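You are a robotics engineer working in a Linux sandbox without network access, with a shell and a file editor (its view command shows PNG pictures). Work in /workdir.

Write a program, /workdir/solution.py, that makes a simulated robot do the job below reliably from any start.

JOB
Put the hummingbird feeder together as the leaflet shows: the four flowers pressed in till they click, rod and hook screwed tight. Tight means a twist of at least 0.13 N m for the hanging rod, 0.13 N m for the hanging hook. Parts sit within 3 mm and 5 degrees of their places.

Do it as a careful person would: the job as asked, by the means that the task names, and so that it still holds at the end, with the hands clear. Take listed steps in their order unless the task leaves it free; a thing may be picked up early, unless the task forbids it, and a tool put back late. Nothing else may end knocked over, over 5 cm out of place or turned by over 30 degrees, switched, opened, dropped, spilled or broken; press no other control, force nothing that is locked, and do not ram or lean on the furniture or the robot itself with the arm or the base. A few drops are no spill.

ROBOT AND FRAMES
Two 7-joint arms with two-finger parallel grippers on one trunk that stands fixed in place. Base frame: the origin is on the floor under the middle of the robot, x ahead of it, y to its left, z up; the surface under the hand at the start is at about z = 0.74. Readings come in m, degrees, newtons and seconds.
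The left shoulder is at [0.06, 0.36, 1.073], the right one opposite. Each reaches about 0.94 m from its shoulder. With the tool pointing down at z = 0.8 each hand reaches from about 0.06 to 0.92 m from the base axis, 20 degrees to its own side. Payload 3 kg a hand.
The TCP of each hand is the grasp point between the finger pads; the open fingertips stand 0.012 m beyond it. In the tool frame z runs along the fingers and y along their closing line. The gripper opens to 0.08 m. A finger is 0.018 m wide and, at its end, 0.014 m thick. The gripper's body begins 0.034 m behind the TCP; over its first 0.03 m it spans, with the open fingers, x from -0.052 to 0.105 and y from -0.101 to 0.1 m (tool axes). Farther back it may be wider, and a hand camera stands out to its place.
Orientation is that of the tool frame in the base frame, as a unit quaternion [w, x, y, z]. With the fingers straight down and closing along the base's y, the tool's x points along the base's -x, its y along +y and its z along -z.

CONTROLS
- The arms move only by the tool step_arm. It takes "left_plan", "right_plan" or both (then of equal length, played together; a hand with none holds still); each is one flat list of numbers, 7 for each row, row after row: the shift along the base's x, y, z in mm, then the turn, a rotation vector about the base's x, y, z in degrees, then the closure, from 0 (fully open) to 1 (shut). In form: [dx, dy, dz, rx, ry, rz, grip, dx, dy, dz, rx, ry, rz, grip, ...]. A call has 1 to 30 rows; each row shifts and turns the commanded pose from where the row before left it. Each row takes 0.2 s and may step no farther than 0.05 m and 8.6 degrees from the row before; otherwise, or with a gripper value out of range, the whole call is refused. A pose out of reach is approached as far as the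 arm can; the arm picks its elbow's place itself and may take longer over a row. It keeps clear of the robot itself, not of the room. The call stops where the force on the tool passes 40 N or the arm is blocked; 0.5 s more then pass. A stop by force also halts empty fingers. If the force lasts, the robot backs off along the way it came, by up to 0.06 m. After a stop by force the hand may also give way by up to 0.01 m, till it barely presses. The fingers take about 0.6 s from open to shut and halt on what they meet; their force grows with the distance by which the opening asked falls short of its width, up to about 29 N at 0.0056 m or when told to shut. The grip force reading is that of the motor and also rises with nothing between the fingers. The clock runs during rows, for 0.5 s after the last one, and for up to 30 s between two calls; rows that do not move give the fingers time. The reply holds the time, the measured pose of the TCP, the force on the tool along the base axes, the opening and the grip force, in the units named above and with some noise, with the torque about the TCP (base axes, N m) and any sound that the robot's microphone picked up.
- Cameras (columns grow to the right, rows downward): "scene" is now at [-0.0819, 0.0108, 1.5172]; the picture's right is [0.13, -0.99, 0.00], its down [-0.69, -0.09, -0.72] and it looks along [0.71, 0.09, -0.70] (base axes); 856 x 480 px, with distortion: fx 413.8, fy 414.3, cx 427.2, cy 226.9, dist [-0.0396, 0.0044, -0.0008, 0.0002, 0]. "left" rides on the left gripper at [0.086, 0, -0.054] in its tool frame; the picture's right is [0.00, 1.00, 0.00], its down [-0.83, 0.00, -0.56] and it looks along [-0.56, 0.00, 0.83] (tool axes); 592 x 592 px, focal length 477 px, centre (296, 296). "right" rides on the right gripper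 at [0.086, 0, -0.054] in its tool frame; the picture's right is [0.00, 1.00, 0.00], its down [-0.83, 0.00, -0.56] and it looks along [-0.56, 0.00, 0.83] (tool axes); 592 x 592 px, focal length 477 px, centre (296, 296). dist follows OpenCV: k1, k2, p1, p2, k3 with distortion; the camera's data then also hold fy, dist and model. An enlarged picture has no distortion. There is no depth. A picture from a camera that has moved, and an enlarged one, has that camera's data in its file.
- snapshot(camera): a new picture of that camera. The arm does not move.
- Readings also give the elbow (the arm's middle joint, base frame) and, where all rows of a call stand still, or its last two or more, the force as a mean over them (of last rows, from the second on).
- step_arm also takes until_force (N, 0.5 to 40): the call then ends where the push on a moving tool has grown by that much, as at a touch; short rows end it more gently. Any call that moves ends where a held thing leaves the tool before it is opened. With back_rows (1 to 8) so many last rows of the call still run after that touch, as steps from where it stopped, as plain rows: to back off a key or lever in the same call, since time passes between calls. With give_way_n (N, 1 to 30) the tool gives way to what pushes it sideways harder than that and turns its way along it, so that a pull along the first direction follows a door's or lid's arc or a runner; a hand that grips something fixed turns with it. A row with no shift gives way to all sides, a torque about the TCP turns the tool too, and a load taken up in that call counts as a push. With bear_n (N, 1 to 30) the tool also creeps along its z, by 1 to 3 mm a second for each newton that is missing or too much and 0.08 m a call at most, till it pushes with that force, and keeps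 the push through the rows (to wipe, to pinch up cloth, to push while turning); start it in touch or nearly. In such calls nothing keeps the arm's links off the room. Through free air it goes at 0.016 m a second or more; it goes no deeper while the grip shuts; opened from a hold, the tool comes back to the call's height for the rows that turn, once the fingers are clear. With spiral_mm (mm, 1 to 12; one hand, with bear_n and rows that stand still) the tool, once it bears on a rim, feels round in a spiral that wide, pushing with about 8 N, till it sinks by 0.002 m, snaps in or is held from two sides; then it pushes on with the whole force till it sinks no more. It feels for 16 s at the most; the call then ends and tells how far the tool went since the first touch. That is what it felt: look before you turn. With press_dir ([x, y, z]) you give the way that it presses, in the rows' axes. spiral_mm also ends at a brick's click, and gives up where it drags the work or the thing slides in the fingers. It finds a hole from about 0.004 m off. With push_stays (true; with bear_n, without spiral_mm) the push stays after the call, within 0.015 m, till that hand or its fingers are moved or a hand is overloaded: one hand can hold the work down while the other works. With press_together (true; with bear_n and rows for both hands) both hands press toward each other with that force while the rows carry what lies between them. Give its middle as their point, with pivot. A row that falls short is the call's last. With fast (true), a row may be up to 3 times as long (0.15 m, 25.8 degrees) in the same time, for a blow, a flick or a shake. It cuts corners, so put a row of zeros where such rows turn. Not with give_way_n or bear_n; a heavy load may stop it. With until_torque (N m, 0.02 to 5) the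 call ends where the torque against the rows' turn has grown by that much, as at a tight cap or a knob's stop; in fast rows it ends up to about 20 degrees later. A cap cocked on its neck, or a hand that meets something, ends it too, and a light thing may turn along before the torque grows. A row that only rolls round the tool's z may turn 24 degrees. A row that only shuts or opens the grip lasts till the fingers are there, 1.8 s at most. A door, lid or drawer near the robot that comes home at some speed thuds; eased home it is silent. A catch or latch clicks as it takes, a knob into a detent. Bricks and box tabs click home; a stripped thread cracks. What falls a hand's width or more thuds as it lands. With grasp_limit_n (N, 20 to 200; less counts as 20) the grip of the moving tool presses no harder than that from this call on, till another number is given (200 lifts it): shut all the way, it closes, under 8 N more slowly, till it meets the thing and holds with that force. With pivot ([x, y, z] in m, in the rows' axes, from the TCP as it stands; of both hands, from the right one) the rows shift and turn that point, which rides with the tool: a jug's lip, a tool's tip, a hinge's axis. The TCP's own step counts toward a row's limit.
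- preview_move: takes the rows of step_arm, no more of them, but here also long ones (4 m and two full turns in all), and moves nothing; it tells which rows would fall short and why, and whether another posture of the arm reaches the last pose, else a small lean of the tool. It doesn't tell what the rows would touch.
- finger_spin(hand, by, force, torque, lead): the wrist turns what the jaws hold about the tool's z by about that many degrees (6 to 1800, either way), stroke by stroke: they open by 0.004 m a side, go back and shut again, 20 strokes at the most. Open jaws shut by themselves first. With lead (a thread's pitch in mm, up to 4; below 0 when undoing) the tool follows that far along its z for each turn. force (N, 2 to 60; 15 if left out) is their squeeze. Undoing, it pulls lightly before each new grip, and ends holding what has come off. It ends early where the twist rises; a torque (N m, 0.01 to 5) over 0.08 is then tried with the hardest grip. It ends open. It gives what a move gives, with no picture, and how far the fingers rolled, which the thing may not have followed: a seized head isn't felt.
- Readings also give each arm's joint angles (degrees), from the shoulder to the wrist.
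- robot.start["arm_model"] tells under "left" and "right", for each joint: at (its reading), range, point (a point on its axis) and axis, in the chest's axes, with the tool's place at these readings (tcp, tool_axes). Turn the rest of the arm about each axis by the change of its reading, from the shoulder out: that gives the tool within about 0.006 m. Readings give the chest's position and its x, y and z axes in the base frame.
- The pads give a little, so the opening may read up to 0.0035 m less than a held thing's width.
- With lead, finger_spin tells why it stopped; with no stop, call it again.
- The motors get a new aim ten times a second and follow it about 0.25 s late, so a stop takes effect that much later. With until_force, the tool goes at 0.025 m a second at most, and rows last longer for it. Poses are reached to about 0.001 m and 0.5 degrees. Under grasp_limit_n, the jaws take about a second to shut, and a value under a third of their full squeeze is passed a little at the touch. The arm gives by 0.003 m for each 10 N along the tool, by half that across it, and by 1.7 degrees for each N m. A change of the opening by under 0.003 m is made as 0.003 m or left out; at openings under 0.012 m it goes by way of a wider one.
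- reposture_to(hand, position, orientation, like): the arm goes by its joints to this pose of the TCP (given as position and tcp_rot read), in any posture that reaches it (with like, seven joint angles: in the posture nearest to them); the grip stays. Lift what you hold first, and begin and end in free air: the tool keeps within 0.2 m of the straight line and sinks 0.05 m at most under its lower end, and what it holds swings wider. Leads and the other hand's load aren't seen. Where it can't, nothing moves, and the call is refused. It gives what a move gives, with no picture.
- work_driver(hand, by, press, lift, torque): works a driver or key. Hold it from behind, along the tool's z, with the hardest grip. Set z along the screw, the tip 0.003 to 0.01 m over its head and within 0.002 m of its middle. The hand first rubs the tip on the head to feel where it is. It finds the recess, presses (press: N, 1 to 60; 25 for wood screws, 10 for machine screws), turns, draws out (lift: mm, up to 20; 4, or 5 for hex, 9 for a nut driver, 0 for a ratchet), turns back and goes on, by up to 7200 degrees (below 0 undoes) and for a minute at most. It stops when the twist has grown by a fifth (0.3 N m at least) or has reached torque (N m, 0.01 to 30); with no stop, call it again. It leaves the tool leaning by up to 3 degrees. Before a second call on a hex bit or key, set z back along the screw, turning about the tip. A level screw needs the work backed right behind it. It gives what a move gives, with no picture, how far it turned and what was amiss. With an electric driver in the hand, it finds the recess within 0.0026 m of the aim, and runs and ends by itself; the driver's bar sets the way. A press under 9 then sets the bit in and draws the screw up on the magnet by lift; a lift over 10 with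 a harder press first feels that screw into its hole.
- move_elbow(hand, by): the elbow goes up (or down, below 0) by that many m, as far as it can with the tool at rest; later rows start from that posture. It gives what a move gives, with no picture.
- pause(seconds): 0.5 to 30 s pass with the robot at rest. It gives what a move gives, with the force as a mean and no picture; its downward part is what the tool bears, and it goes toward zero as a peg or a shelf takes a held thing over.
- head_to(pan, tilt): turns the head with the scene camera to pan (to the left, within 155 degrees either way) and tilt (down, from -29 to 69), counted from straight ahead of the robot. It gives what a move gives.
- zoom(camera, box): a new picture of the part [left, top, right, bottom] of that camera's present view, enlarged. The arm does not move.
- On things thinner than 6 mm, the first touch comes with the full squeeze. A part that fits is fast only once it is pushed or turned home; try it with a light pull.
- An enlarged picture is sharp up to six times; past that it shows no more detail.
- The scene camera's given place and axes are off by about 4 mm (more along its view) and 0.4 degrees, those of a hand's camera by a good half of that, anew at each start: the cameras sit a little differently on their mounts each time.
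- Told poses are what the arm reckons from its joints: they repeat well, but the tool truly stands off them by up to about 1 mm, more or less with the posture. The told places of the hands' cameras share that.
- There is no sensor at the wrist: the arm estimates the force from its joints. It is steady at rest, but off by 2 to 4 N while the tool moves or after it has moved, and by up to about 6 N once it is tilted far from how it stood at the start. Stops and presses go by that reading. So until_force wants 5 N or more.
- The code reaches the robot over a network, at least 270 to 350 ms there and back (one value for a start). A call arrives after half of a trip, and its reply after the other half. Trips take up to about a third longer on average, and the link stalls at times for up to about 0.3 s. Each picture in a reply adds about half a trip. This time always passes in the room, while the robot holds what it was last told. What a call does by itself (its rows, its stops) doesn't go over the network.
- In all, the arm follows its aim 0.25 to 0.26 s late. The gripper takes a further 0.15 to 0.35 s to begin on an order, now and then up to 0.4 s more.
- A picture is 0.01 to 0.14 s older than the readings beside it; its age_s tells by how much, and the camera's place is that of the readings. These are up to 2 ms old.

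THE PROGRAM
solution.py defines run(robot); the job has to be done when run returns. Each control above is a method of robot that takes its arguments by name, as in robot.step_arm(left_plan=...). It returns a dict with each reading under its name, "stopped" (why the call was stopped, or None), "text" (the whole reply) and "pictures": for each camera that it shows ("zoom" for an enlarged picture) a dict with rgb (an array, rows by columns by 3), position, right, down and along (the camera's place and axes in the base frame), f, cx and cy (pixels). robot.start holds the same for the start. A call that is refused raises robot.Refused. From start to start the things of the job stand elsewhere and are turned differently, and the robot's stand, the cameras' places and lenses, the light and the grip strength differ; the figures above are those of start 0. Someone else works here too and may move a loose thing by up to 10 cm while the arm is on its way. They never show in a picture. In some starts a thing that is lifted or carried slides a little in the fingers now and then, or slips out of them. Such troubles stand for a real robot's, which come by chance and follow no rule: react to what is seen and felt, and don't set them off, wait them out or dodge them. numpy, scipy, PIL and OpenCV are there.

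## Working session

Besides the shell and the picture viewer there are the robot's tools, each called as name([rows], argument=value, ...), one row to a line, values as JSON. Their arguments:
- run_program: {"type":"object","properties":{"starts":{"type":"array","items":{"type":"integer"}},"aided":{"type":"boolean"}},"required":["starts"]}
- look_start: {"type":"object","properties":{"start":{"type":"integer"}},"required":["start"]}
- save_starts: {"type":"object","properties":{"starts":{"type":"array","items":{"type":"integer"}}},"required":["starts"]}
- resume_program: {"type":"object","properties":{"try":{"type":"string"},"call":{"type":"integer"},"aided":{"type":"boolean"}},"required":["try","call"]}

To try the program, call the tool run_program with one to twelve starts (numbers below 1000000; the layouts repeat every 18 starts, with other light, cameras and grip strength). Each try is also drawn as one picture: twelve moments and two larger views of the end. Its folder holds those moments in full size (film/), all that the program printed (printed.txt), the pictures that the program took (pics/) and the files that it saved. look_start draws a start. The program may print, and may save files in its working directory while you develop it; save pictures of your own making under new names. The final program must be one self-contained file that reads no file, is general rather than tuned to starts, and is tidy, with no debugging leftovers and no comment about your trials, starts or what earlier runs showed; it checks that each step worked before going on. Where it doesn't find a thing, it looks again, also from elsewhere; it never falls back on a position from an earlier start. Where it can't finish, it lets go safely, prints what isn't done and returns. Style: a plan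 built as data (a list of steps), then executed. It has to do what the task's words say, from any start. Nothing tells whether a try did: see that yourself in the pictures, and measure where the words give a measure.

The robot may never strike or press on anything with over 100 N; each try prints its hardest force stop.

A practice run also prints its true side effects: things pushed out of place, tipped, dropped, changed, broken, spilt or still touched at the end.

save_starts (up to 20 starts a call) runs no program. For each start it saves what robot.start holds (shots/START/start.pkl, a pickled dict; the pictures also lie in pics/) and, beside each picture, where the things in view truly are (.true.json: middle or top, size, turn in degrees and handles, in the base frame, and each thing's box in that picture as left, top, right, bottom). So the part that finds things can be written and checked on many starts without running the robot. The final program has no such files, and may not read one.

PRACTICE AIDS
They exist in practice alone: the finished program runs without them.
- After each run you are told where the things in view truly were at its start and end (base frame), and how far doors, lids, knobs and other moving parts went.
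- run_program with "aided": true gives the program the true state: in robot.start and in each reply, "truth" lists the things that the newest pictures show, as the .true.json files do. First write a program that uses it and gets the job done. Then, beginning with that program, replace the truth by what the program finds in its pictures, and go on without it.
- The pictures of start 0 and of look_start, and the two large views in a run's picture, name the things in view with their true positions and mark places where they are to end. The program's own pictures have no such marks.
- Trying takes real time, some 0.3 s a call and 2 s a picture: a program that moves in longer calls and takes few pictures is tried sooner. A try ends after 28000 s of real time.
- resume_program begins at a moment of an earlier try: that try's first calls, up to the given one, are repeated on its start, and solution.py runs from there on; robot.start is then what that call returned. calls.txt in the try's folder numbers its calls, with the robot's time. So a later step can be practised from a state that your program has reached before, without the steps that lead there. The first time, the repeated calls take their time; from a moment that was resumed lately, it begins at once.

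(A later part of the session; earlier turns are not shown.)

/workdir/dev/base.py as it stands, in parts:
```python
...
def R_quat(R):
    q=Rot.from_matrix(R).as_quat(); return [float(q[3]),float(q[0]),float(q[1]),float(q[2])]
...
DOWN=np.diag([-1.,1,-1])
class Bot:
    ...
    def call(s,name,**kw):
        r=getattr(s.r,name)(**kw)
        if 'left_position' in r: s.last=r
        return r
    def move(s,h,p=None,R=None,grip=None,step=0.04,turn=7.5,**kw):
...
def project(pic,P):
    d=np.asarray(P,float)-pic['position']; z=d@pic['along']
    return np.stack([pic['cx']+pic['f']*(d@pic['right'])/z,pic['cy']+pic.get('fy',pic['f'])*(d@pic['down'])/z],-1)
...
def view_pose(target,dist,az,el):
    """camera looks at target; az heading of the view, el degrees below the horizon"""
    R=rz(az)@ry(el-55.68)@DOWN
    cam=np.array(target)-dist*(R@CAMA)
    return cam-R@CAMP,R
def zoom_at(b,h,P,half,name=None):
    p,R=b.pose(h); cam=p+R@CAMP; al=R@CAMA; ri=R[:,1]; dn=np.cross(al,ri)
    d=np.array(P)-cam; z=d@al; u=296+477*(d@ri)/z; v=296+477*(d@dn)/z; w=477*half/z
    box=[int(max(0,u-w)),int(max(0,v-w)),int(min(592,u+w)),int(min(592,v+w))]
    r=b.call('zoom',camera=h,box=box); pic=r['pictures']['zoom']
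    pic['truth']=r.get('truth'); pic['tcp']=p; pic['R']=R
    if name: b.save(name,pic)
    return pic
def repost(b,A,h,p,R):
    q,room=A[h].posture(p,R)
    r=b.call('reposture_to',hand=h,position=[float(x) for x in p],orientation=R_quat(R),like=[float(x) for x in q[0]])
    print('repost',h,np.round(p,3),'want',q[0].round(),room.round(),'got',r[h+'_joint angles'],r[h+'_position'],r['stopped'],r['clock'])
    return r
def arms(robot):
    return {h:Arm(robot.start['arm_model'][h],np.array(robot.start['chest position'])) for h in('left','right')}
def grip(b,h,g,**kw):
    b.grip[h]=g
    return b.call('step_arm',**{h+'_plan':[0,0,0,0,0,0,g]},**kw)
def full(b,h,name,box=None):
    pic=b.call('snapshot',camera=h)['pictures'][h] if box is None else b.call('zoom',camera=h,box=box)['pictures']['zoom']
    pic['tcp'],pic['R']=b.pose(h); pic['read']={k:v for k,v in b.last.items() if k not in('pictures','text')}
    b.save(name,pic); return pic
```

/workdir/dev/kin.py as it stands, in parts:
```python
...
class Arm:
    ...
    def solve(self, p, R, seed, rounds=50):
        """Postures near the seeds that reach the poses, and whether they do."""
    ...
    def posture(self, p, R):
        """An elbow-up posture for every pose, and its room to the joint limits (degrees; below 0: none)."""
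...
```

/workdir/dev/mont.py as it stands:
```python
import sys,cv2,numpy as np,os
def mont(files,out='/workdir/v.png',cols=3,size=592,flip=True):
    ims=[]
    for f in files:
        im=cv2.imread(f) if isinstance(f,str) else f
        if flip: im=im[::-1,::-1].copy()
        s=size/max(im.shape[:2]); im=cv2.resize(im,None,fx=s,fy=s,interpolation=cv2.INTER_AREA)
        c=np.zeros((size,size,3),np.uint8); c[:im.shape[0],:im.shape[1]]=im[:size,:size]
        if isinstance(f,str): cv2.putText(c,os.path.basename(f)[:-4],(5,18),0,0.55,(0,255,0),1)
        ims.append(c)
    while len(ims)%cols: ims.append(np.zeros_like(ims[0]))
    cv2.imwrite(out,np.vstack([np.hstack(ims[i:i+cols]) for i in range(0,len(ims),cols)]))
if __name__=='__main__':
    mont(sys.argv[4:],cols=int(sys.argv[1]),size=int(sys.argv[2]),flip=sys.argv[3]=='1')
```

View /workdir/v.png

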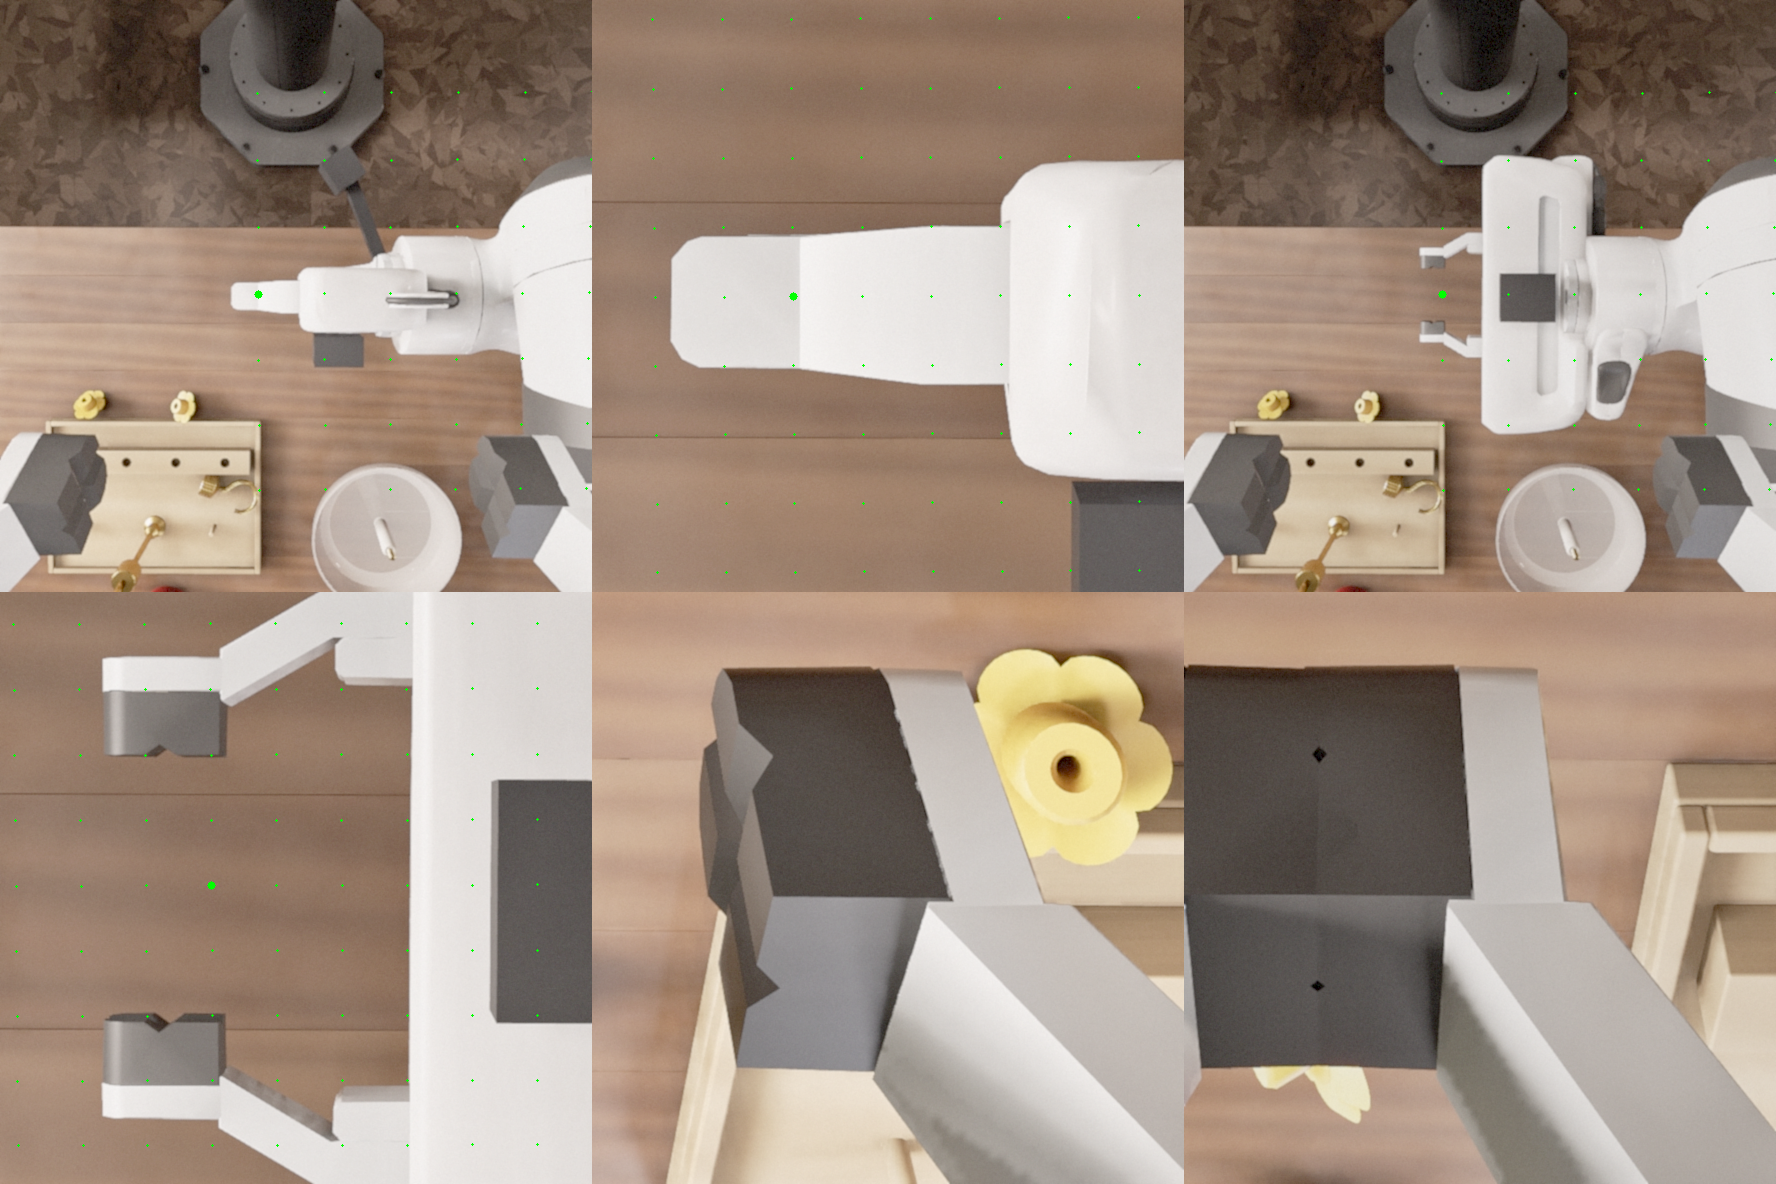

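```bash
cd /workdir; cat dev/base.py dev/kin.py > solution.py; cat >> solution.py <<'EOF'
def run(robot):
    b=Bot(robot); A=arms(robot)
    T=robot.start['truth']
    def get(n): return [t for t in T if t['name']==n]
    def shots(h,name,P,half,views):
        for i,(dist,az,el) in enumerate(views):
            p,R=view_pose(P,dist,az,el)
            q,room=A[h].posture(p,R)
            if room[0]<5 or q[0,5]<5: print('skip',name,i); continue
            try: b.call('reposture_to',hand=h,position=[float(x) for x in p],orientation=R_quat(R),like=[float(x) for x in q[0]])
            except robot.Refused as e: print(name,i,e); continue
            b.call('pause',seconds=0.5)
            zoom_at(b,h,P,half,f'{name}_{i}')
    b.move('left',[0.52,0.42,1.0]); b.move('right',[0.5,-0.38,1.0])
    for h,y in(('left',0.6),('right',-0.45)):
        b.move(h,[0.52,y*0.2 if h=='left' else y,1.0]);b.move(h,[0.52,y*0.2 if h=='left' else y,0.82])
        for g in (0,0.25,0.5,0.75,1):
            grip(b,h,g); full(b,h,f'own_{h}_{int(g*100)}')
            if g>=0.5: full(b,h,f'ownz_{h}_{int(g*100)}',[96,192,496,592] if g==0.5 else [196,392,396,592])
        grip(b,h,0); b.move(h,[0.5,y*0.85,1.05])
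    c=np.array(get('feeder cover')[0]['centre'])
    shots('left','cover',c,0.115,[(0.28,0,55.68),(0.28,60,55.68),(0.28,120,55.68),(0.28,180,55.68),(0.28,-60,55.68),(0.28,0,85),(0.28,0,35),(0.28,90,80),(0.28,-90,35),(0.22,0,55.68)])
    shots('left','hub',c,0.07,[(0.17,0,55.68),(0.17,90,55.68),(0.17,0,85),(0.17,-90,40)])
    c=np.array(get('nectar dish')[0]['centre'])
    b.move('left',np.array(b.last['left_position'])+[0,0,0.1])
    shots('left','dish',c,0.085,[(0.28,0,55),(0.28,-60,55),(0.28,-60,30),(0.28,30,45)])
    shots('left','post',c+[0,0,0.01],0.035,[(0.22,0,55),(0.22,-60,40),(0.22,-60,25)])
    b.move('left',np.array(b.last['left_position'])+[0,0,0.1]); repost(b,A,'left',[0.45,0.5,1.05],DOWN)
    c=np.array(get('hanging rod')[0]['centre'])
    shots('right','rod',c,0.075,[(0.3,0,50),(0.3,70,35),(0.3,70,25),(0.3,-50,35),(0.3,110,40)])
    shots('right','board',get('feeder parts board')[0]['centre'],0.15,[(0.36,0,55),(0.36,70,45),(0.36,0,80),(0.36,-50,40)])
    shots('right','moat',get('ant moat')[0]['centre'],0.035,[(0.3,0,55),(0.3,70,35),(0.3,-30,40),(0.3,0,70)])
    shots('right','hook',get('hanging hook')[0]['centre'],0.04,[(0.28,0,55),(0.28,70,35),(0.28,-50,40),(0.28,0,80),(0.28,130,45)])
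    for k,f in enumerate(get('feeder flower')):
        shots('right',f'fl{k}',f['centre'],0.025,[(0.27,0,55),(0.27,70,45),(0.27,0,75)])
EOF
```

```text
(no output)
```

run_program(starts=[1,0], aided=true)

```text
start 1: the program ran to its end; ended at 306 s after 180 calls; force stops 0; side effects: none; picture: runs/005_start1/film.png
truly, at the start (base frame, m): nectar dish middle [0.787, 0.116, 0.772], turned -88.0 degrees; feeder cover middle [0.655, 0.334, 0.752], turned -101.0 degrees; ant moat middle [0.767, -0.073, 0.76], turned -90.0 degrees; feeder flower middle [0.678, 0.029, 0.753], turned 14.0 degrees; feeder flower middle [0.638, -0.12, 0.751], turned 171.0 degrees; feeder flower middle [0.827, -0.26, 0.751], turned 171.0 degrees; feeder flower middle [0.641, -0.163, 0.751], turned -82.0 degrees; hanging rod middle [0.767, -0.135, 0.812], turned -90.0 degrees; hanging hook middle [0.671, -0.219, 0.778], turned -43.0 degrees; feeder parts board middle [0.735, -0.135, 0.753], turned -90.0 degrees
truly, at the end (base frame, m): nectar dish middle [0.787, 0.116, 0.772], turned -88.0 degrees; feeder cover middle [0.655, 0.334, 0.752], turned -101.0 degrees; ant moat middle [0.767, -0.073, 0.76], turned -90.0 degrees; feeder flower middle [0.678, 0.029, 0.753], turned 14.0 degrees; feeder flower middle [0.638, -0.12, 0.751], turned 171.0 degrees; feeder flower middle [0.827, -0.26, 0.751], turned 171.0 degrees; feeder flower middle [0.641, -0.163, 0.751], turned -82.0 degrees; hanging rod middle [0.767, -0.135, 0.812], turned -90.0 degrees; hanging hook middle [0.671, -0.219, 0.778], turned -43.0 degrees; feeder parts board middle [0.735, -0.135, 0.753], turned -90.0 degrees
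skip cover 2
skip cover 6
repost left [0.45 0.5  1.05] want [-15. -22.  -5. 145.  -2.  57. -18.] [29.] got [-15.3, -21.9, -4.3, 144.8, -2.0, 56.9, -17.8] [0.4501, 0.5003, 1.0502] None 148.7
skip board 2
skip fl2 2

start 0: the program ran to its end; ended at 295 s after 174 calls; force stops 0; side effects: none; picture: runs/005_start0/film.png
truly, at the start (base frame, m): nectar dish middle [0.768, 0.102, 0.772], turned -135.0 degrees; feeder cover middle [0.633, 0.36, 0.752], turned -82.0 degrees; ant moat middle [0.858, -0.124, 0.752], turned -72.0 degrees; feeder flower middle [0.641, -0.103, 0.751], turned -128.0 degrees; feeder flower middle [0.718, -0.304, 0.753], turned 149.0 degrees; feeder flower middle [0.639, -0.201, 0.751], turned -6.0 degrees; feeder flower middle [0.81, -0.309, 0.751], turned 44.0 degrees; hanging rod middle [0.767, -0.135, 0.812], turned -90.0 degrees; hanging hook middle [0.727, -0.056, 0.758], turned 161.0 degrees; feeder parts board middle [0.735, -0.135, 0.753], turned -90.0 degrees
truly, at the end (base frame, m): nectar dish middle [0.768, 0.102, 0.772], turned -135.0 degrees; feeder cover middle [0.633, 0.36, 0.752], turned -82.0 degrees; ant moat middle [0.858, -0.124, 0.752], turned -72.0 degrees; feeder flower middle [0.641, -0.103, 0.751], turned -128.0 degrees; feeder flower middle [0.718, -0.304, 0.753], turned 149.0 degrees; feeder flower middle [0.639, -0.201, 0.751], turned -6.0 degrees; feeder flower middle [0.81, -0.309, 0.751], turned 44.0 degrees; hanging rod middle [0.767, -0.135, 0.812], turned -90.0 degrees; hanging hook middle [0.727, -0.056, 0.758], turned 161.0 degrees; feeder parts board middle [0.735, -0.135, 0.753], turned -90.0 degrees; knurled top nut middle [1.155, -0.375, 0.91], turned -90.0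 degrees; knurled setting ring middle [1.155, -0.375, 0.884], turned -90.0 degrees; mill hopper middle [1.155, -0.375, 0.85], turned -90.0 degrees; mill crank middle [1.155, -0.335, 0.907], turned -90.0 degrees; spice mill body middle [1.154, -0.375, 0.826], turned -90.0 degrees
skip cover 2
skip cover 6
repost left [0.45 0.5  1.05] want [-15. -22.  -5. 145.  -2.  57. -18.] [29.] got [-14.7, -21.7, -4.6, 144.6, -2.4, 57.2, -17.7] [0.4508, 0.4997, 1.0501] None 152.4
skip board 2
skip moat 3
skip hook 3
skip fl3 2
```

```bash
cd /workdir; cat > dev/p1_basics.py <<'EOF'
"""Assembles the hummingbird feeder: dish, cover, four flowers, rod, ant moat, hook."""
from collections import namedtuple

import cv2
import numpy as np
from scipy.spatial import cKDTree
from scipy.spatial.transform import Rotation as Rot

MM = 0.001
TABLE = 0.74
HANDS = ("left", "right")
X, Y, UP = np.eye(3)
DOWN = np.diag([-1., 1., -1.])


class Trouble(Exception):
    """A step did not work out."""


# ---------------------------------------------------------------- poses

def unit(v):
    return v / (np.linalg.norm(v, axis=-1, keepdims=True) + 1e-12)


def norm(v):
    return np.linalg.norm(v, axis=-1)


def turn(axis, degrees):
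    return Rot.from_rotvec(np.multiply.outer(np.radians(degrees), axis)).as_matrix()


def angle(a, b):
    return np.degrees(np.arccos(np.clip(np.sum(unit(a) * unit(b), -1), -1, 1)))


def swing(a, b):
    """The shortest turn that brings direction a onto b."""
    axis = np.cross(a, b)
    return turn(unit(axis if norm(axis) > 1e-9 else np.cross(a, [.6, .8, .01])), angle(a, b))


def pose(p=(0, 0, 0), R=np.eye(3)):
    p, R = np.asarray(p, float), np.asarray(R, float)
    T = np.zeros(np.broadcast_shapes(p.shape[:-1], R.shape[:-2]) + (4, 4))
    T[..., :3, :3], T[..., :3, 3], T[..., 3, 3] = R, p, 1
    return T


def place(T):
    return T[..., :3, 3]


def axes(T):
    return T[..., :3, :3]


def axis(T):
    return T[..., :3, 2]


def inverse(T):
    return np.linalg.inv(T)


def carry(T, points):
    """Points given in the frame T, in the frame that T is given in."""
    points = np.asarray(points, float)
    if points.ndim == 1:
        return axes(T) @ points + place(T)
    return points @ np.swapaxes(axes(T), -1, -2) + place(T)[..., None, :]


def shifted(T, by):
    return pose(place(T) + by, axes(T))


def turned(T, R, about):
    return pose(about + (R @ (place(T) - about)[..., None])[..., 0], R @ axes(T))


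def difference(a, b):
    """The shift (m) and the turn (rotation vector, degrees) from pose a to pose b."""
    return place(b) - place(a), Rot.from_matrix(axes(b) @ axes(a).T).as_rotvec(degrees=True)


def skew(v):
    v = np.asarray(v, float)
    k = np.zeros(v.shape[:-1] + (3, 3))
    k[..., 0, 1], k[..., 0, 2], k[..., 1, 2] = -v[..., 2], v[..., 1], -v[..., 0]
    return k - np.swapaxes(k, -1, -2)


EOF
cat > dev/rect.py <<'EOF'
import sys,pickle,cv2,numpy as np
sys.path.insert(0,'/workdir/dev')
from base import project
def rect(f,O,e1,e2,r1,r2,s):
    pic=pickle.load(open(f,'rb')); O=np.array(O,float)
    if e1 is None:
        d=O-pic['position']; d[2]=0; d/=np.linalg.norm(d); e1=np.cross(d,[0,0,1])
    a=np.arange(r1[0],r1[1],1/s); b=np.arange(r2[1],r2[0],-1/s)
    P=O+(a[None,:,None]*np.array(e1)+b[:,None,None]*np.array(e2))/1000
    uv=(project(pic,P)-0.5).astype(np.float32)
    im=cv2.remap(pic['rgb'][:,:,::-1].copy(),uv[...,0],uv[...,1],cv2.INTER_CUBIC); im=(255*(im/255.)**0.7).astype(np.uint8)
    g=5 if s>6 else 10
    for x in range(int(np.ceil(r1[0]/g))*g,r1[1],g):
        for y in range(int(np.ceil(r2[0]/g))*g,r2[1],g):
            u,v=int((x-r1[0])*s),int((r2[1]-y)*s); cv2.circle(im,(u,v),1,(0,255,0),-1)
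            if x==int(np.ceil(r1[0]/g))*g: cv2.putText(im,str(y),(u,v),0,0.4,(255,255,0),1)
            if y==int(np.ceil(r2[0]/g))*g and x%10==0: cv2.putText(im,str(x),(u,v),0,0.4,(255,255,0),1)
    return im
def row(ims):
    h=max(i.shape[0] for i in ims); return np.hstack([np.pad(i,((0,h-i.shape[0]),(0,4),(0,0))) for i in ims])
def col(ims):
    w=max(i.shape[1] for i in ims); return np.vstack([np.pad(i,((0,4),(0,w-i.shape[1]),(0,0))) for i in ims])
if __name__=='__main__':
    Z=[0,0,1];a=np.radians(-43)
    r=rect('runs/005_start1/rod_2.pkl',[.767,-.135,.748],None,Z,(-20,20),(-8,135),7)
    h=rect('runs/003_start1/hook_1.pkl',[.671,-.219,.748],[np.cos(a),np.sin(a),0],Z,(-25,25),(-5,65),8)
    m=rect('runs/005_start1/moat_1.pkl',[.767,-.073,.748],None,Z,(-30,30),(-15,42),7.5)
    d=rect('runs/003_start0/dish_1.pkl',[.768,.102,.74],None,Z,(-80,80),(-20,70),6)
    c=rect('runs/003_start0/cover_1.pkl',[.633,.36,.74],None,Z,(-100,100),(-30,60),4.8)
    cv2.imwrite('v.png',row([r,col([h,m]),col([d,c])]))
EOF
python3 dev/rect.py
```

```text
(no output)
```

View /workdir/v.png

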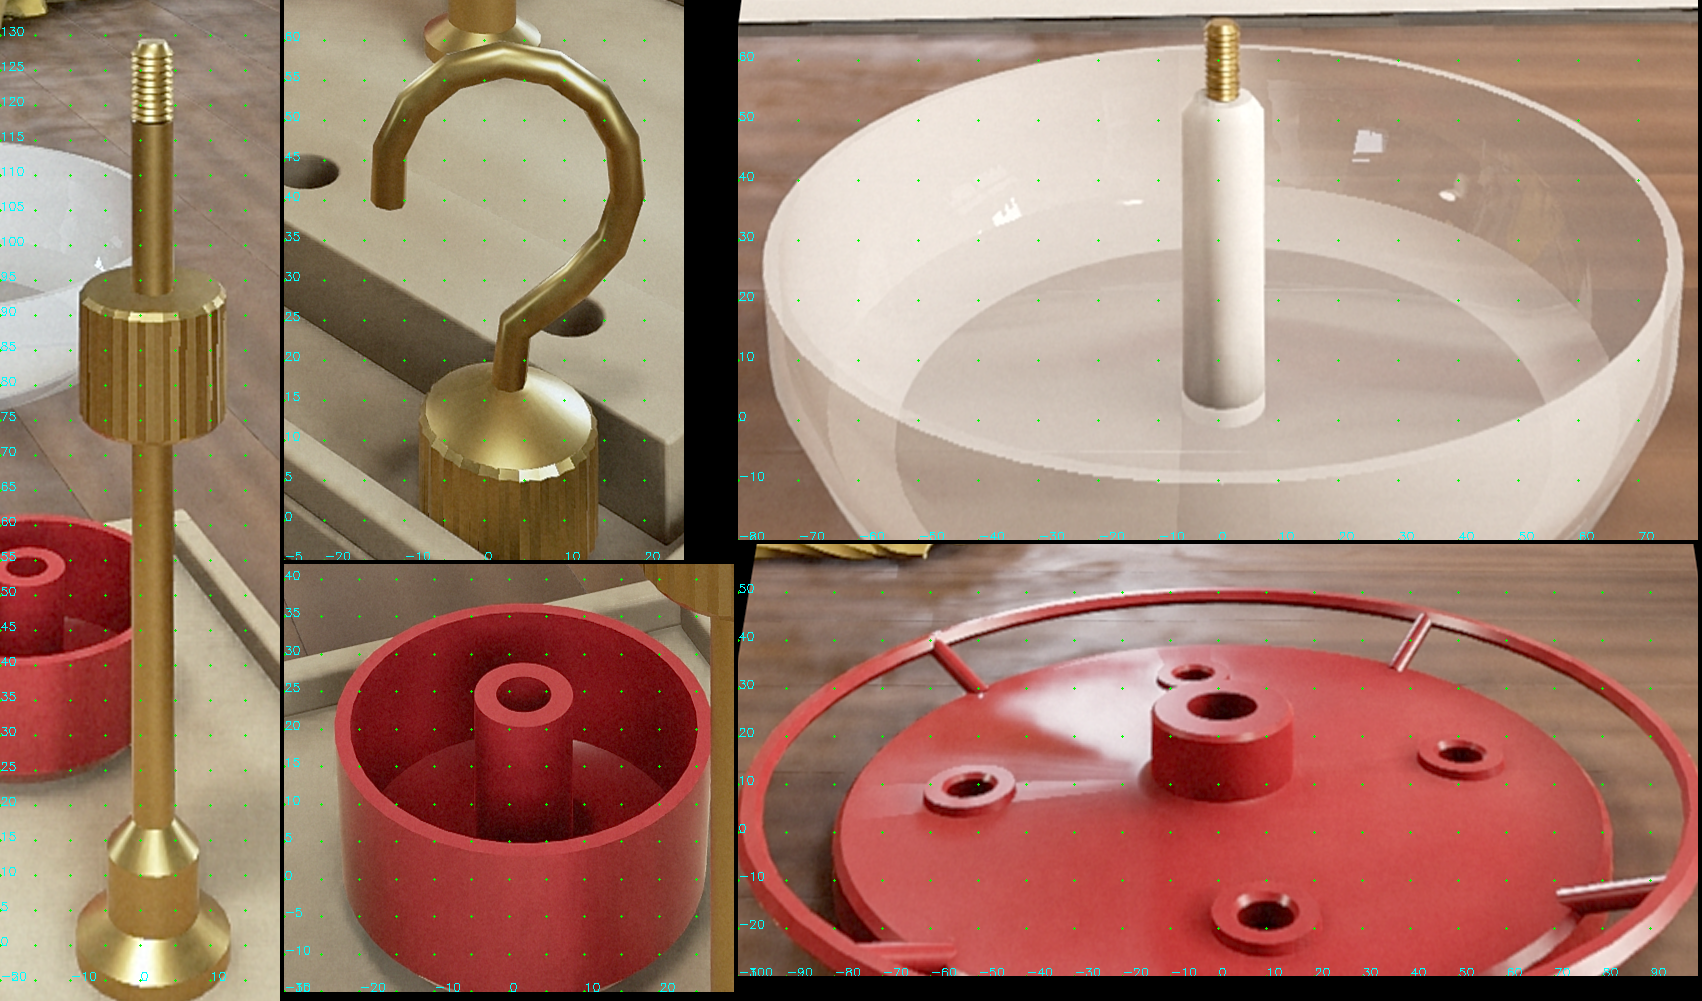

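```bash
cd /workdir; cat > dev/p2_shapes.py <<'EOF'
# ---------------------------------------------------------------- the parts, in mm, each on its own axis

def circle(radius, z, centre=(0, 0), n=32):
    a = np.linspace(0, 2 * np.pi, n, endpoint=False)
    return np.c_[centre[0] + radius * np.cos(a), centre[1] + radius * np.sin(a), np.full(n, float(z))]


def lathe(*profile, centre=(0, 0), n=32):
    """A convex body of revolution from (radius, height) pairs."""
    return np.vstack([circle(r, z, centre, n) for r, z in profile])


def wire(path, radius):
    """Convex pieces of a round wire along a path."""
    path = np.asarray(path, float)
    along = unit(np.gradient(path, axis=0))
    rings = [p + circle(radius, 0, n=10) @ swing(UP, t).T for p, t in zip(path, along)]
    return [np.vstack(pair) for pair in zip(rings, rings[1:])]


def around(points, count):
    return [np.asarray(points, float) @ turn(UP, a).T for a in np.arange(count) * 360 / count]


class Shape:
    """Convex pieces, plus circles (points, normals, feature) that show as edges inside the outline."""

    def __init__(self, name, colour, repeat, pieces, circles=()):
        self.name, self.colour, self.repeat = name, colour, repeat
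        self.pieces = [np.asarray(p, float) * MM for p in pieces]
        self.circles = [(points * MM, feature) for points, feature in circles]
        corners = np.vstack(self.pieces)
        self.height = corners[:, 2].max()
        self.middle = UP * self.height / 2
        self.radius = norm(corners - self.middle).max()
        self.corners = corners


def flower_shape(k=(7.2, 9.2, 12.8, 8, 4, 23, 10, 1.2, 1.0)):
    petal, out, top, knob, stem, high, low, c1, c2 = k
    petal = np.vstack([circle(petal, top, (out, 0), 20), circle(2, low + .3, (6, 0), 8)])
    return Shape("flower", "yellow", 60, [lathe((knob, low), (knob, high - c1), (knob - c1, high)),
                                          lathe((stem - c2, 0), (stem, 1.5), (stem, low)), *around(petal, 6)])


def rod_shape(k=(11, 3, 6.5, 6, 14, 19, 3, 10.5, 76, 93, 129)):
    foot, z1, neck, z2, z3, z4, r, knurl, k0, k1, top = k
    return Shape("rod", "yellow", 0, [lathe((foot, 0), (foot, z1), (neck, z2)), lathe((neck, z2), (neck, z3), (r, z4)),
                                      lathe((r, z4), (r, top - 1.2), (2, top)),
                                      lathe((knurl - 1, k0), (knurl, k0 + 1), (knurl, k1 - 1), (knurl - 1, k1))])


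def hook_shape(k=(11, 14, 18, 2.1, 24.5, 15, 42.5, 39, -50)):
    nut, z1, z2, r, z3, R, zc, tip, a0 = k
    a = np.radians(np.linspace(a0, 172, 11))
    loop = np.c_[R * np.cos(a), 0 * a, zc + R * np.sin(a)]
    path = [(0, 0, z2), (0, 0, z3), *loop, (loop[-1, 0], 0, tip)]
    return Shape("hook", "yellow", 360, [lathe((nut - 1, 0), (nut, 1), (nut, z1 - 1), (nut - 1, z1), (2.5, z2)), *wire(path, r)])


def moat_shape(k=(25, 20, 3, 21, 6.5, 25)):
    r, foot, z1, z2, tube, top = k
    return Shape("moat", "red", 0, [lathe((foot, 0), (r, z1), (r, z2), n=48), lathe((tube, 0), (tube, top))])


def cover_shape(k=(78.5, 7, 94, 18, 2.2, 14.5, 24, 50, 13, 4.5, 7.3, 8)):
    disc, z1, ring, zr, wr, hub, top, pr, pz, ph, hh, zs = k
    perch = circle(ring, zr, n=48)
    spokes = around(wire([(74, 0, zs), (ring, 0, zr)], 1.8)[0] @ turn(UP, 45).T, 4)
    holes = [*around(circle(ph, pz, (pr, 0)), 4), circle(hh, top)]
    return Shape("cover", "red", 90, [lathe((disc, 0), (disc, z1), (hub, 14), n=64), lathe((hub, 12), (hub, top - 1), (hub - 1, top)),
                                      *wire(np.vstack([perch, perch[:1]]), wr), *spokes],
                 [(hole, "dark") for hole in holes])


def dish_shape(k=(74, 30, 55, 6.75, 54, 3, 64, 70, 15)):
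    rim, zr, foot, post, zp, stud, top, r2, z2 = k
    return Shape("dish", "pale", 0, [lathe((foot, 0), (r2, z2), (rim, zr), n=64), lathe((post, 0), (post, zp - 2), (post - 2, zp))])


def stud_shape(k=(2.9, 54, 64)):
    r, z0, z1 = k
    return Shape("stud", "yellow", 0, [lathe((r, z0), (r, z1 - 1.2), (r - 1, z1))])


EOF
cat > dev/p3_vision.py <<'EOF'
# ---------------------------------------------------------------- pictures and model fitting

class View:
    """A picture with its camera; `mount` corrects the camera's told pose, in its own axes."""

    def __init__(self, picture, mount=np.eye(4), screens=()):
        told = np.column_stack([picture[k] for k in ("right", "down", "along")])
        self.told = pose(picture["position"], Rot.from_matrix(told).as_matrix())
        self.camera = self.told @ mount
        self.eye = place(self.camera)
        self.rgb, self.f = picture["rgb"], picture["f"]
        self.centre = np.array([picture["cx"], picture["cy"]]) - 0.5
        self.size = np.array(self.rgb.shape[1::-1])
        self.screens = list(screens)
        self.features = {}

    def depth(self, points):
        return (points - self.eye) @ axis(self.camera)

    def project(self, points):
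        local = (points - self.eye) @ axes(self.camera)
        return self.centre + self.f * local[..., :2] / np.maximum(local[..., 2:], 0.01)

    def rays(self, uv):
        flat = (np.asarray(uv, float) - self.centre) / self.f
        return np.concatenate([flat, np.ones_like(flat[..., :1])], -1) @ axes(self.camera).T

    def at_height(self, uv, z):
        rays = self.rays(uv)
        return self.eye + rays * (z - self.eye[2]) / np.minimum(rays[..., 2:], -0.02)

    def inside(self, uv, margin=2):
        return np.all((uv >= margin) & (uv <= self.size - 1 - margin), -1)

    def hidden(self, points):
        """Which points lie behind one of the boxes that screen this view."""
        hidden = np.zeros(len(points), bool)
        for frame, half in self.screens:
            start = carry(inverse(frame), self.eye)
            way = (points - self.eye) @ axes(frame)
            way[np.abs(way) < 1e-9] = 1e-9
            a, b = (-half - start) / way, (half - start) / way
            enter, leave = np.minimum(a, b).max(1), np.maximum(a, b).min(1)
            hidden |= (enter < leave) & (enter > 0) & (enter < 1)
        return hidden

    def feature(self, name):
        """A picture in which the named colour is high; about 1 on a part and 0 on the table."""
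        if name not in self.features:
            r, g, b = cv2.split(cv2.GaussianBlur(self.rgb.astype(np.float32), (0, 0), 0.8))
            if name == "yellow":
                value = (np.minimum(r, g) - b) / np.sqrt(g + b + 30) / 2.5 - 0.8
            elif name == "red":
                value = (r - 2 * g + b) / np.sqrt(r + g + 30) / 5 - 0.25
            elif name == "pale":
                value = np.log((b + 10) / (r + 10)) / 0.4 + np.log(b + 10) / 1.5
            else:
                value = np.log(r + g + b + 15) * (-1 if name == "dark" else 1)
            self.features[name] = value
        return self.features[name]

    def sample(self, name, uv):
        uv = uv.astype(np.float32)
        return cv2.remap(self.feature(name), uv[..., 0], uv[..., 1], cv2.INTER_LINEAR, borderMode=cv2.BORDER_REPLICATE)


def silhouette(shape, T, view):
    """The mask that a shape covers, and the hull of each piece (corners in space, corners in the picture)."""
    mask, hulls = np.zeros(view.size[::-1], np.uint8), []
    for piece in shape.pieces:
        points = carry(T, piece)
        uv = np.clip(view.project(points), -9000, 9000)
        order = cv2.convexHull(uv.astype(np.float32), returnPoints=False)[:, 0]
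        cv2.fillConvexPoly(mask, np.round(uv[order] * 16).astype(np.int32), 1, cv2.LINE_8, 4)
        hulls.append((points[order], uv[order]))
    return mask, hulls


def along_loop(points, uv, spacing):
    """Evenly spaced points of a closed convex line, with their outward normals in the picture."""
    steps = np.roll(uv, -1, 0) - uv
    lengths = norm(steps) + 1e-9
    ends = np.cumsum(lengths)
    at = np.arange(spacing / 2, ends[-1], max(spacing, ends[-1] / 600))
    i = np.searchsorted(ends, at)
    share = ((at - ends[i]) / lengths[i] + 1)[:, None]
    normals = unit(steps[i][:, ::-1] * [1, -1])
    normals *= np.sign(np.sum(normals * (uv[i] - uv.mean(0))))
    return points[i] + share * (np.roll(points, -1, 0) - points)[i], normals


def edges(shape, T, view):
    """The visible edges of a shape as (points, normals, feature)."""
    mask, hulls = silhouette(shape, T, view)
    spacing = np.clip(np.sqrt(mask.sum()) / 40, 2, 7)
    points, normals = map(np.vstack, zip(*(along_loop(*hull, spacing) for hull in hulls)))
    beyond = np.clip(np.round(view.project(points) + 2 * normals).astype(int), 0, view.size - 1)
    free = mask[beyond[:, 1], beyond[:, 0]] == 0
    groups = [(points[free], normals[free], shape.colour)]
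    for ring, feature in shape.circles:
        ring = carry(T, ring)
        if unit(view.eye - ring.mean(0)) @ axis(T) > 0.3:
            groups.append((*along_loop(ring, view.project(ring), spacing / 2), feature))
    for points, normals, feature in groups:
        keep = view.inside(view.project(points), 4) & ~view.hidden(points)
        if keep.any():
            yield points[keep], normals[keep], feature


def find_edges(view, feature, uv, normals, reach):
    """How far along each normal the feature drops (pixels), and how clearly."""
    step = max(0.7, reach / 10)
    at = np.arange(-14, 15) * step
    values = view.sample(feature, uv[:, None] + at[:, None] * normals[:, None])
    if feature in ("yellow", "red"):
        values = np.tanh(1.5 * (values - 0.4)) / 1.5
    kernel = np.array([.25, .4, .35, 0, -.35, -.4, -.25])
    drop = np.lib.stride_tricks.sliding_window_view(values, 7, axis=1) @ kernel
    at = at[3:-3]
    best = np.argmax((drop * np.exp(-0.5 * (at / (9 * step)) ** 2))[:, 1:-1], 1) + 1
    rows = np.arange(len(uv))
    a, b, c = drop[rows, best - 1], drop[rows, best], drop[rows, best + 1]
    fraction = np.clip((a - c) / (2 * np.minimum(a - 2 * b + c, -1e-6)), -1, 1)
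    return at[best] + fraction * step, np.clip((b - 0.06) / 0.2, 0, 1)


def match(shape, T, view, reach):
    """Edge points of the shape, the direction in space that each one measures, its miss (m), its clearness."""
    found = []
    for points, normals, feature in edges(shape, T, view):
        uv, scale = view.project(points), view.depth(points) / view.f
        offset, clear = find_edges(view, feature, uv, normals, reach / scale.mean())
        slope = np.sum(normals * (uv - view.centre), 1) / view.f
        found.append((points, np.c_[normals, -slope] @ axes(view.camera).T, offset * scale, clear))
    return [np.concatenate(column) for column in zip(*found)]


Fit = namedtuple("Fit", "pose score")
FREE = (10, 10, 10, 30, 30, 30)
STANDING = (10, 10, 2, 0.3, 0.3, 30)


def fit(shape, start, views, doubt=FREE, frame=np.eye(3), reaches=(4, 3, 2, 1.5, 1, 0.7, 0.7)):
    """Refines a pose on the edges in the views. `doubt` (mm, degrees, along `frame`) ties it to the start.

    The score is the share of the outline that lies on a clear edge, in the worst view.
    """
    T, score = start, 0.
    basis = np.kron(np.eye(2), frame)
    tie = basis @ np.diag(1 / np.r_[np.array(doubt[:3]) * MM, np.radians(doubt[3:])] ** 2) @ basis.T
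    for reach in np.array(reaches) * MM:
        middle = carry(T, shape.middle)
        back = np.r_[carry(start, shape.middle) - middle, np.radians(difference(T, start)[1])]
        H, g, scores = tie.copy(), tie @ back, []
        for view in views:
            found = match(shape, T, view, reach)
            if not found or len(found[0]) < 12:
                continue
            points, way, miss, clear = found
            pixel = view.depth(middle) / view.f
            weight = clear / (1 + (miss / max(0.35 * reach, pixel)) ** 2) ** 2
            J = np.c_[way, np.cross(points - middle, way)]
            weight *= 40 / len(miss) / max(0.15 * MM, 0.15 * reach, pixel) ** 2
            H += J.T @ (J * weight[:, None])
            g += J.T @ (miss * weight)
            scores.append(np.mean(clear * (np.abs(miss) < max(0.45 * MM, 1.3 * pixel))))
        if not scores:
            return Fit(T, 0.)
        step = np.linalg.solve(H, g)
        T = shifted(turned(T, Rot.from_rotvec(step[3:]).as_matrix(), middle), step[:3])
        score = min(scores)
    return Fit(T, score)


EOF
cat > dev/dv.py <<'EOF'
import sys,pickle,glob,os
sys.path.insert(0,'/workdir/dev')
for f in sorted(glob.glob('/workdir/dev/p[1-8]_*.py')): exec(compile(open(f).read(),f,'exec'))
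from mont import mont
np.set_printoptions(precision=4,suppress=True,linewidth=160)
def load(f): return pickle.load(open(f,'rb'))
def draw(view,items,crop=None):
    im=(255*(view.rgb[:,:,::-1]/255.)**0.8).astype(np.uint8).copy()
    for shape,T in items:
        for pts,n,ft in edges(shape,T,view):
            for u in view.project(pts): cv2.circle(im,tuple(np.round(u*16).astype(int)),12,(255,255,0),-1,cv2.LINE_AA,4)
    return im
EOF
cat > dev/dims.py <<'EOF'
exec(open('/workdir/dev/dv.py').read())
import inspect
def mk(m): return pose(m[:3],Rot.from_rotvec(m[3:]).as_matrix())
def bundle(maker,k,groups,mounts,free_mount=True,reaches=(5,4,3,2,1.5,1,1,.7,.7,.7),kprior=1.0,level=False):
    """groups: list of [T, pics, mount key]"""
    k=np.array(k,float);k0=k.copy(); keys=list(mounts); nk=len(k); n=nk+6*len(groups)+6*len(keys)
    for reach in np.array(reaches)*MM:
        H=np.zeros((n,n));g=np.zeros(n);sh=maker(k); rs=[]
        var=[maker(k+0.1*np.eye(nk)[i]) for i in range(nk)]
        allp=lambda s:np.vstack(s.pieces+[c[0] for c in s.circles])
        base=allp(sh); dP=np.stack([(allp(v)-base)/0.1 for v in var],1)
        for gi,G in enumerate(groups):
            T,pics,key=G
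            tree=cKDTree(carry(T,base))
            for pic in pics:
                v=View(pic,mk(mounts[key])); fd=match(sh,T,v,reach)
                if not fd: continue
                pts,way,miss,clear=fd
                w=clear/(1+(miss/(0.35*reach))**2)**2*40/len(miss)/(0.15*MM)**2
                J=np.zeros((len(pts),n)); d,i=tree.query(pts,2); ww=(1/(d+1e-5)); ww/=ww.sum(1,keepdims=True)
                J[:,:nk]=np.einsum('nc,nkc->nk',way@axes(T),(dP[i]*ww[:,:,None,None]).sum(1))
                J[:,nk+6*gi:nk+6*gi+6]=np.c_[way,np.cross(pts-place(T),way)]
                o=nk+6*len(groups)+6*keys.index(key); Rc=axes(v.told)
                J[:,o:o+6]=-np.c_[way@Rc,np.cross(pts-v.eye,way)@Rc]
                H+=J.T@(J*w[:,None]); g+=J.T@(miss*w); rs.append(np.median(np.abs(miss))*1000)
        pr=np.r_[np.full(nk,1/(kprior*(1 if reach<2.5*MM else 0.01))**2),np.tile([1e4]*3+[1e6 if level else 10]*2+[10],len(groups)),np.tile([1/.003**2]*3+[1/.005**2]*3,len(keys))*(1 if free_mount else 1e6)]
        H+=np.diag(pr); g[:nk]+=pr[:nk]*(k0-k)
        s=np.linalg.solve(H,g); k+=s[:nk]
        for gi,G in enumerate(groups):
            x=s[nk+6*gi:nk+6*gi+6]; G[0]=pose(place(G[0])+x[:3],Rot.from_rotvec(x[3:]).as_matrix()@axes(G[0]))
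        for j,key in enumerate(keys): mounts[key]=mounts[key]+s[nk+6*len(groups)+6*j:][:6]
    print(maker.__name__,'k',list(map(float,k.round(2)))); print(' resid',np.round(rs,2))
    for G in groups: print(' pose',place(G[0]),axis(G[0]),np.degrees(np.arctan2(G[0][1,0],G[0][0,0])).round(1))
    for key in keys: print(' mount',key,(mounts[key][:3]*1000).round(2),np.degrees(mounts[key][3:]).round(3))
    return k
def K(m): return inspect.signature(m).parameters['k'].default
def pics(pat): return [load(f) for f in sorted(glob.glob(pat))]
def show(maker,k,groups,mounts,n=8,size=440,out='/workdir/v.png'):
    ims=[draw(View(p,mk(mounts[G[2]])),[(maker(k),G[0])]) for G in groups for p in G[1]]
    mont([ims[i] for i in np.linspace(0,len(ims)-1,min(n,len(ims))).astype(int)],cols=4,size=size,out=out)
if __name__=='__main__':
    M={'L0':np.zeros(6),'L1':np.zeros(6)}
    G=[[pose([.633,.36,.74],turn(UP,-82)),pics('runs/005_start0/cover*.pkl')+pics('runs/005_start0/hub*.pkl'),'L0'],[pose([.655,.334,.74],turn(UP,-101)),pics('runs/005_start1/cover*.pkl')+pics('runs/005_start1/hub*.pkl'),'L1']]
    k=bundle(cover_shape,K(cover_shape),G,M); show(cover_shape,k,G,M)
    pickle.dump(M,open('dev/ML.pkl','wb'))
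EOF
time python3 dev/dims.py
```

```text
cover_shape k [77.99, 7.51, 92.88, 16.94, 2.44, 14.5, 23.99, 51.81, 10.05, 4.55, 7.31, 7.13]
 resid [0.18 0.17 0.3  0.14 0.17 0.14 0.25 0.18 0.15 0.15 0.14 0.36 0.13 0.1  0.11 0.13 0.09 0.15 0.25 0.12 0.1  0.13 0.17 0.16]
 pose [0.6335 0.3603 0.7405] [-0.0036  0.0013  1.    ] -81.8
 pose [0.6552 0.334  0.7406] [-0.0005  0.0013  1.    ] -101.2
 mount L0 [-0.25 -1.36 -0.82] [ 0.044  0.316 -0.043]
 mount L1 [ 0.63 -0.94 -6.46] [-0.188  0.154 -0.074]
real	0m5.706s
user	0m5.850s
sys	0m1.054s
```

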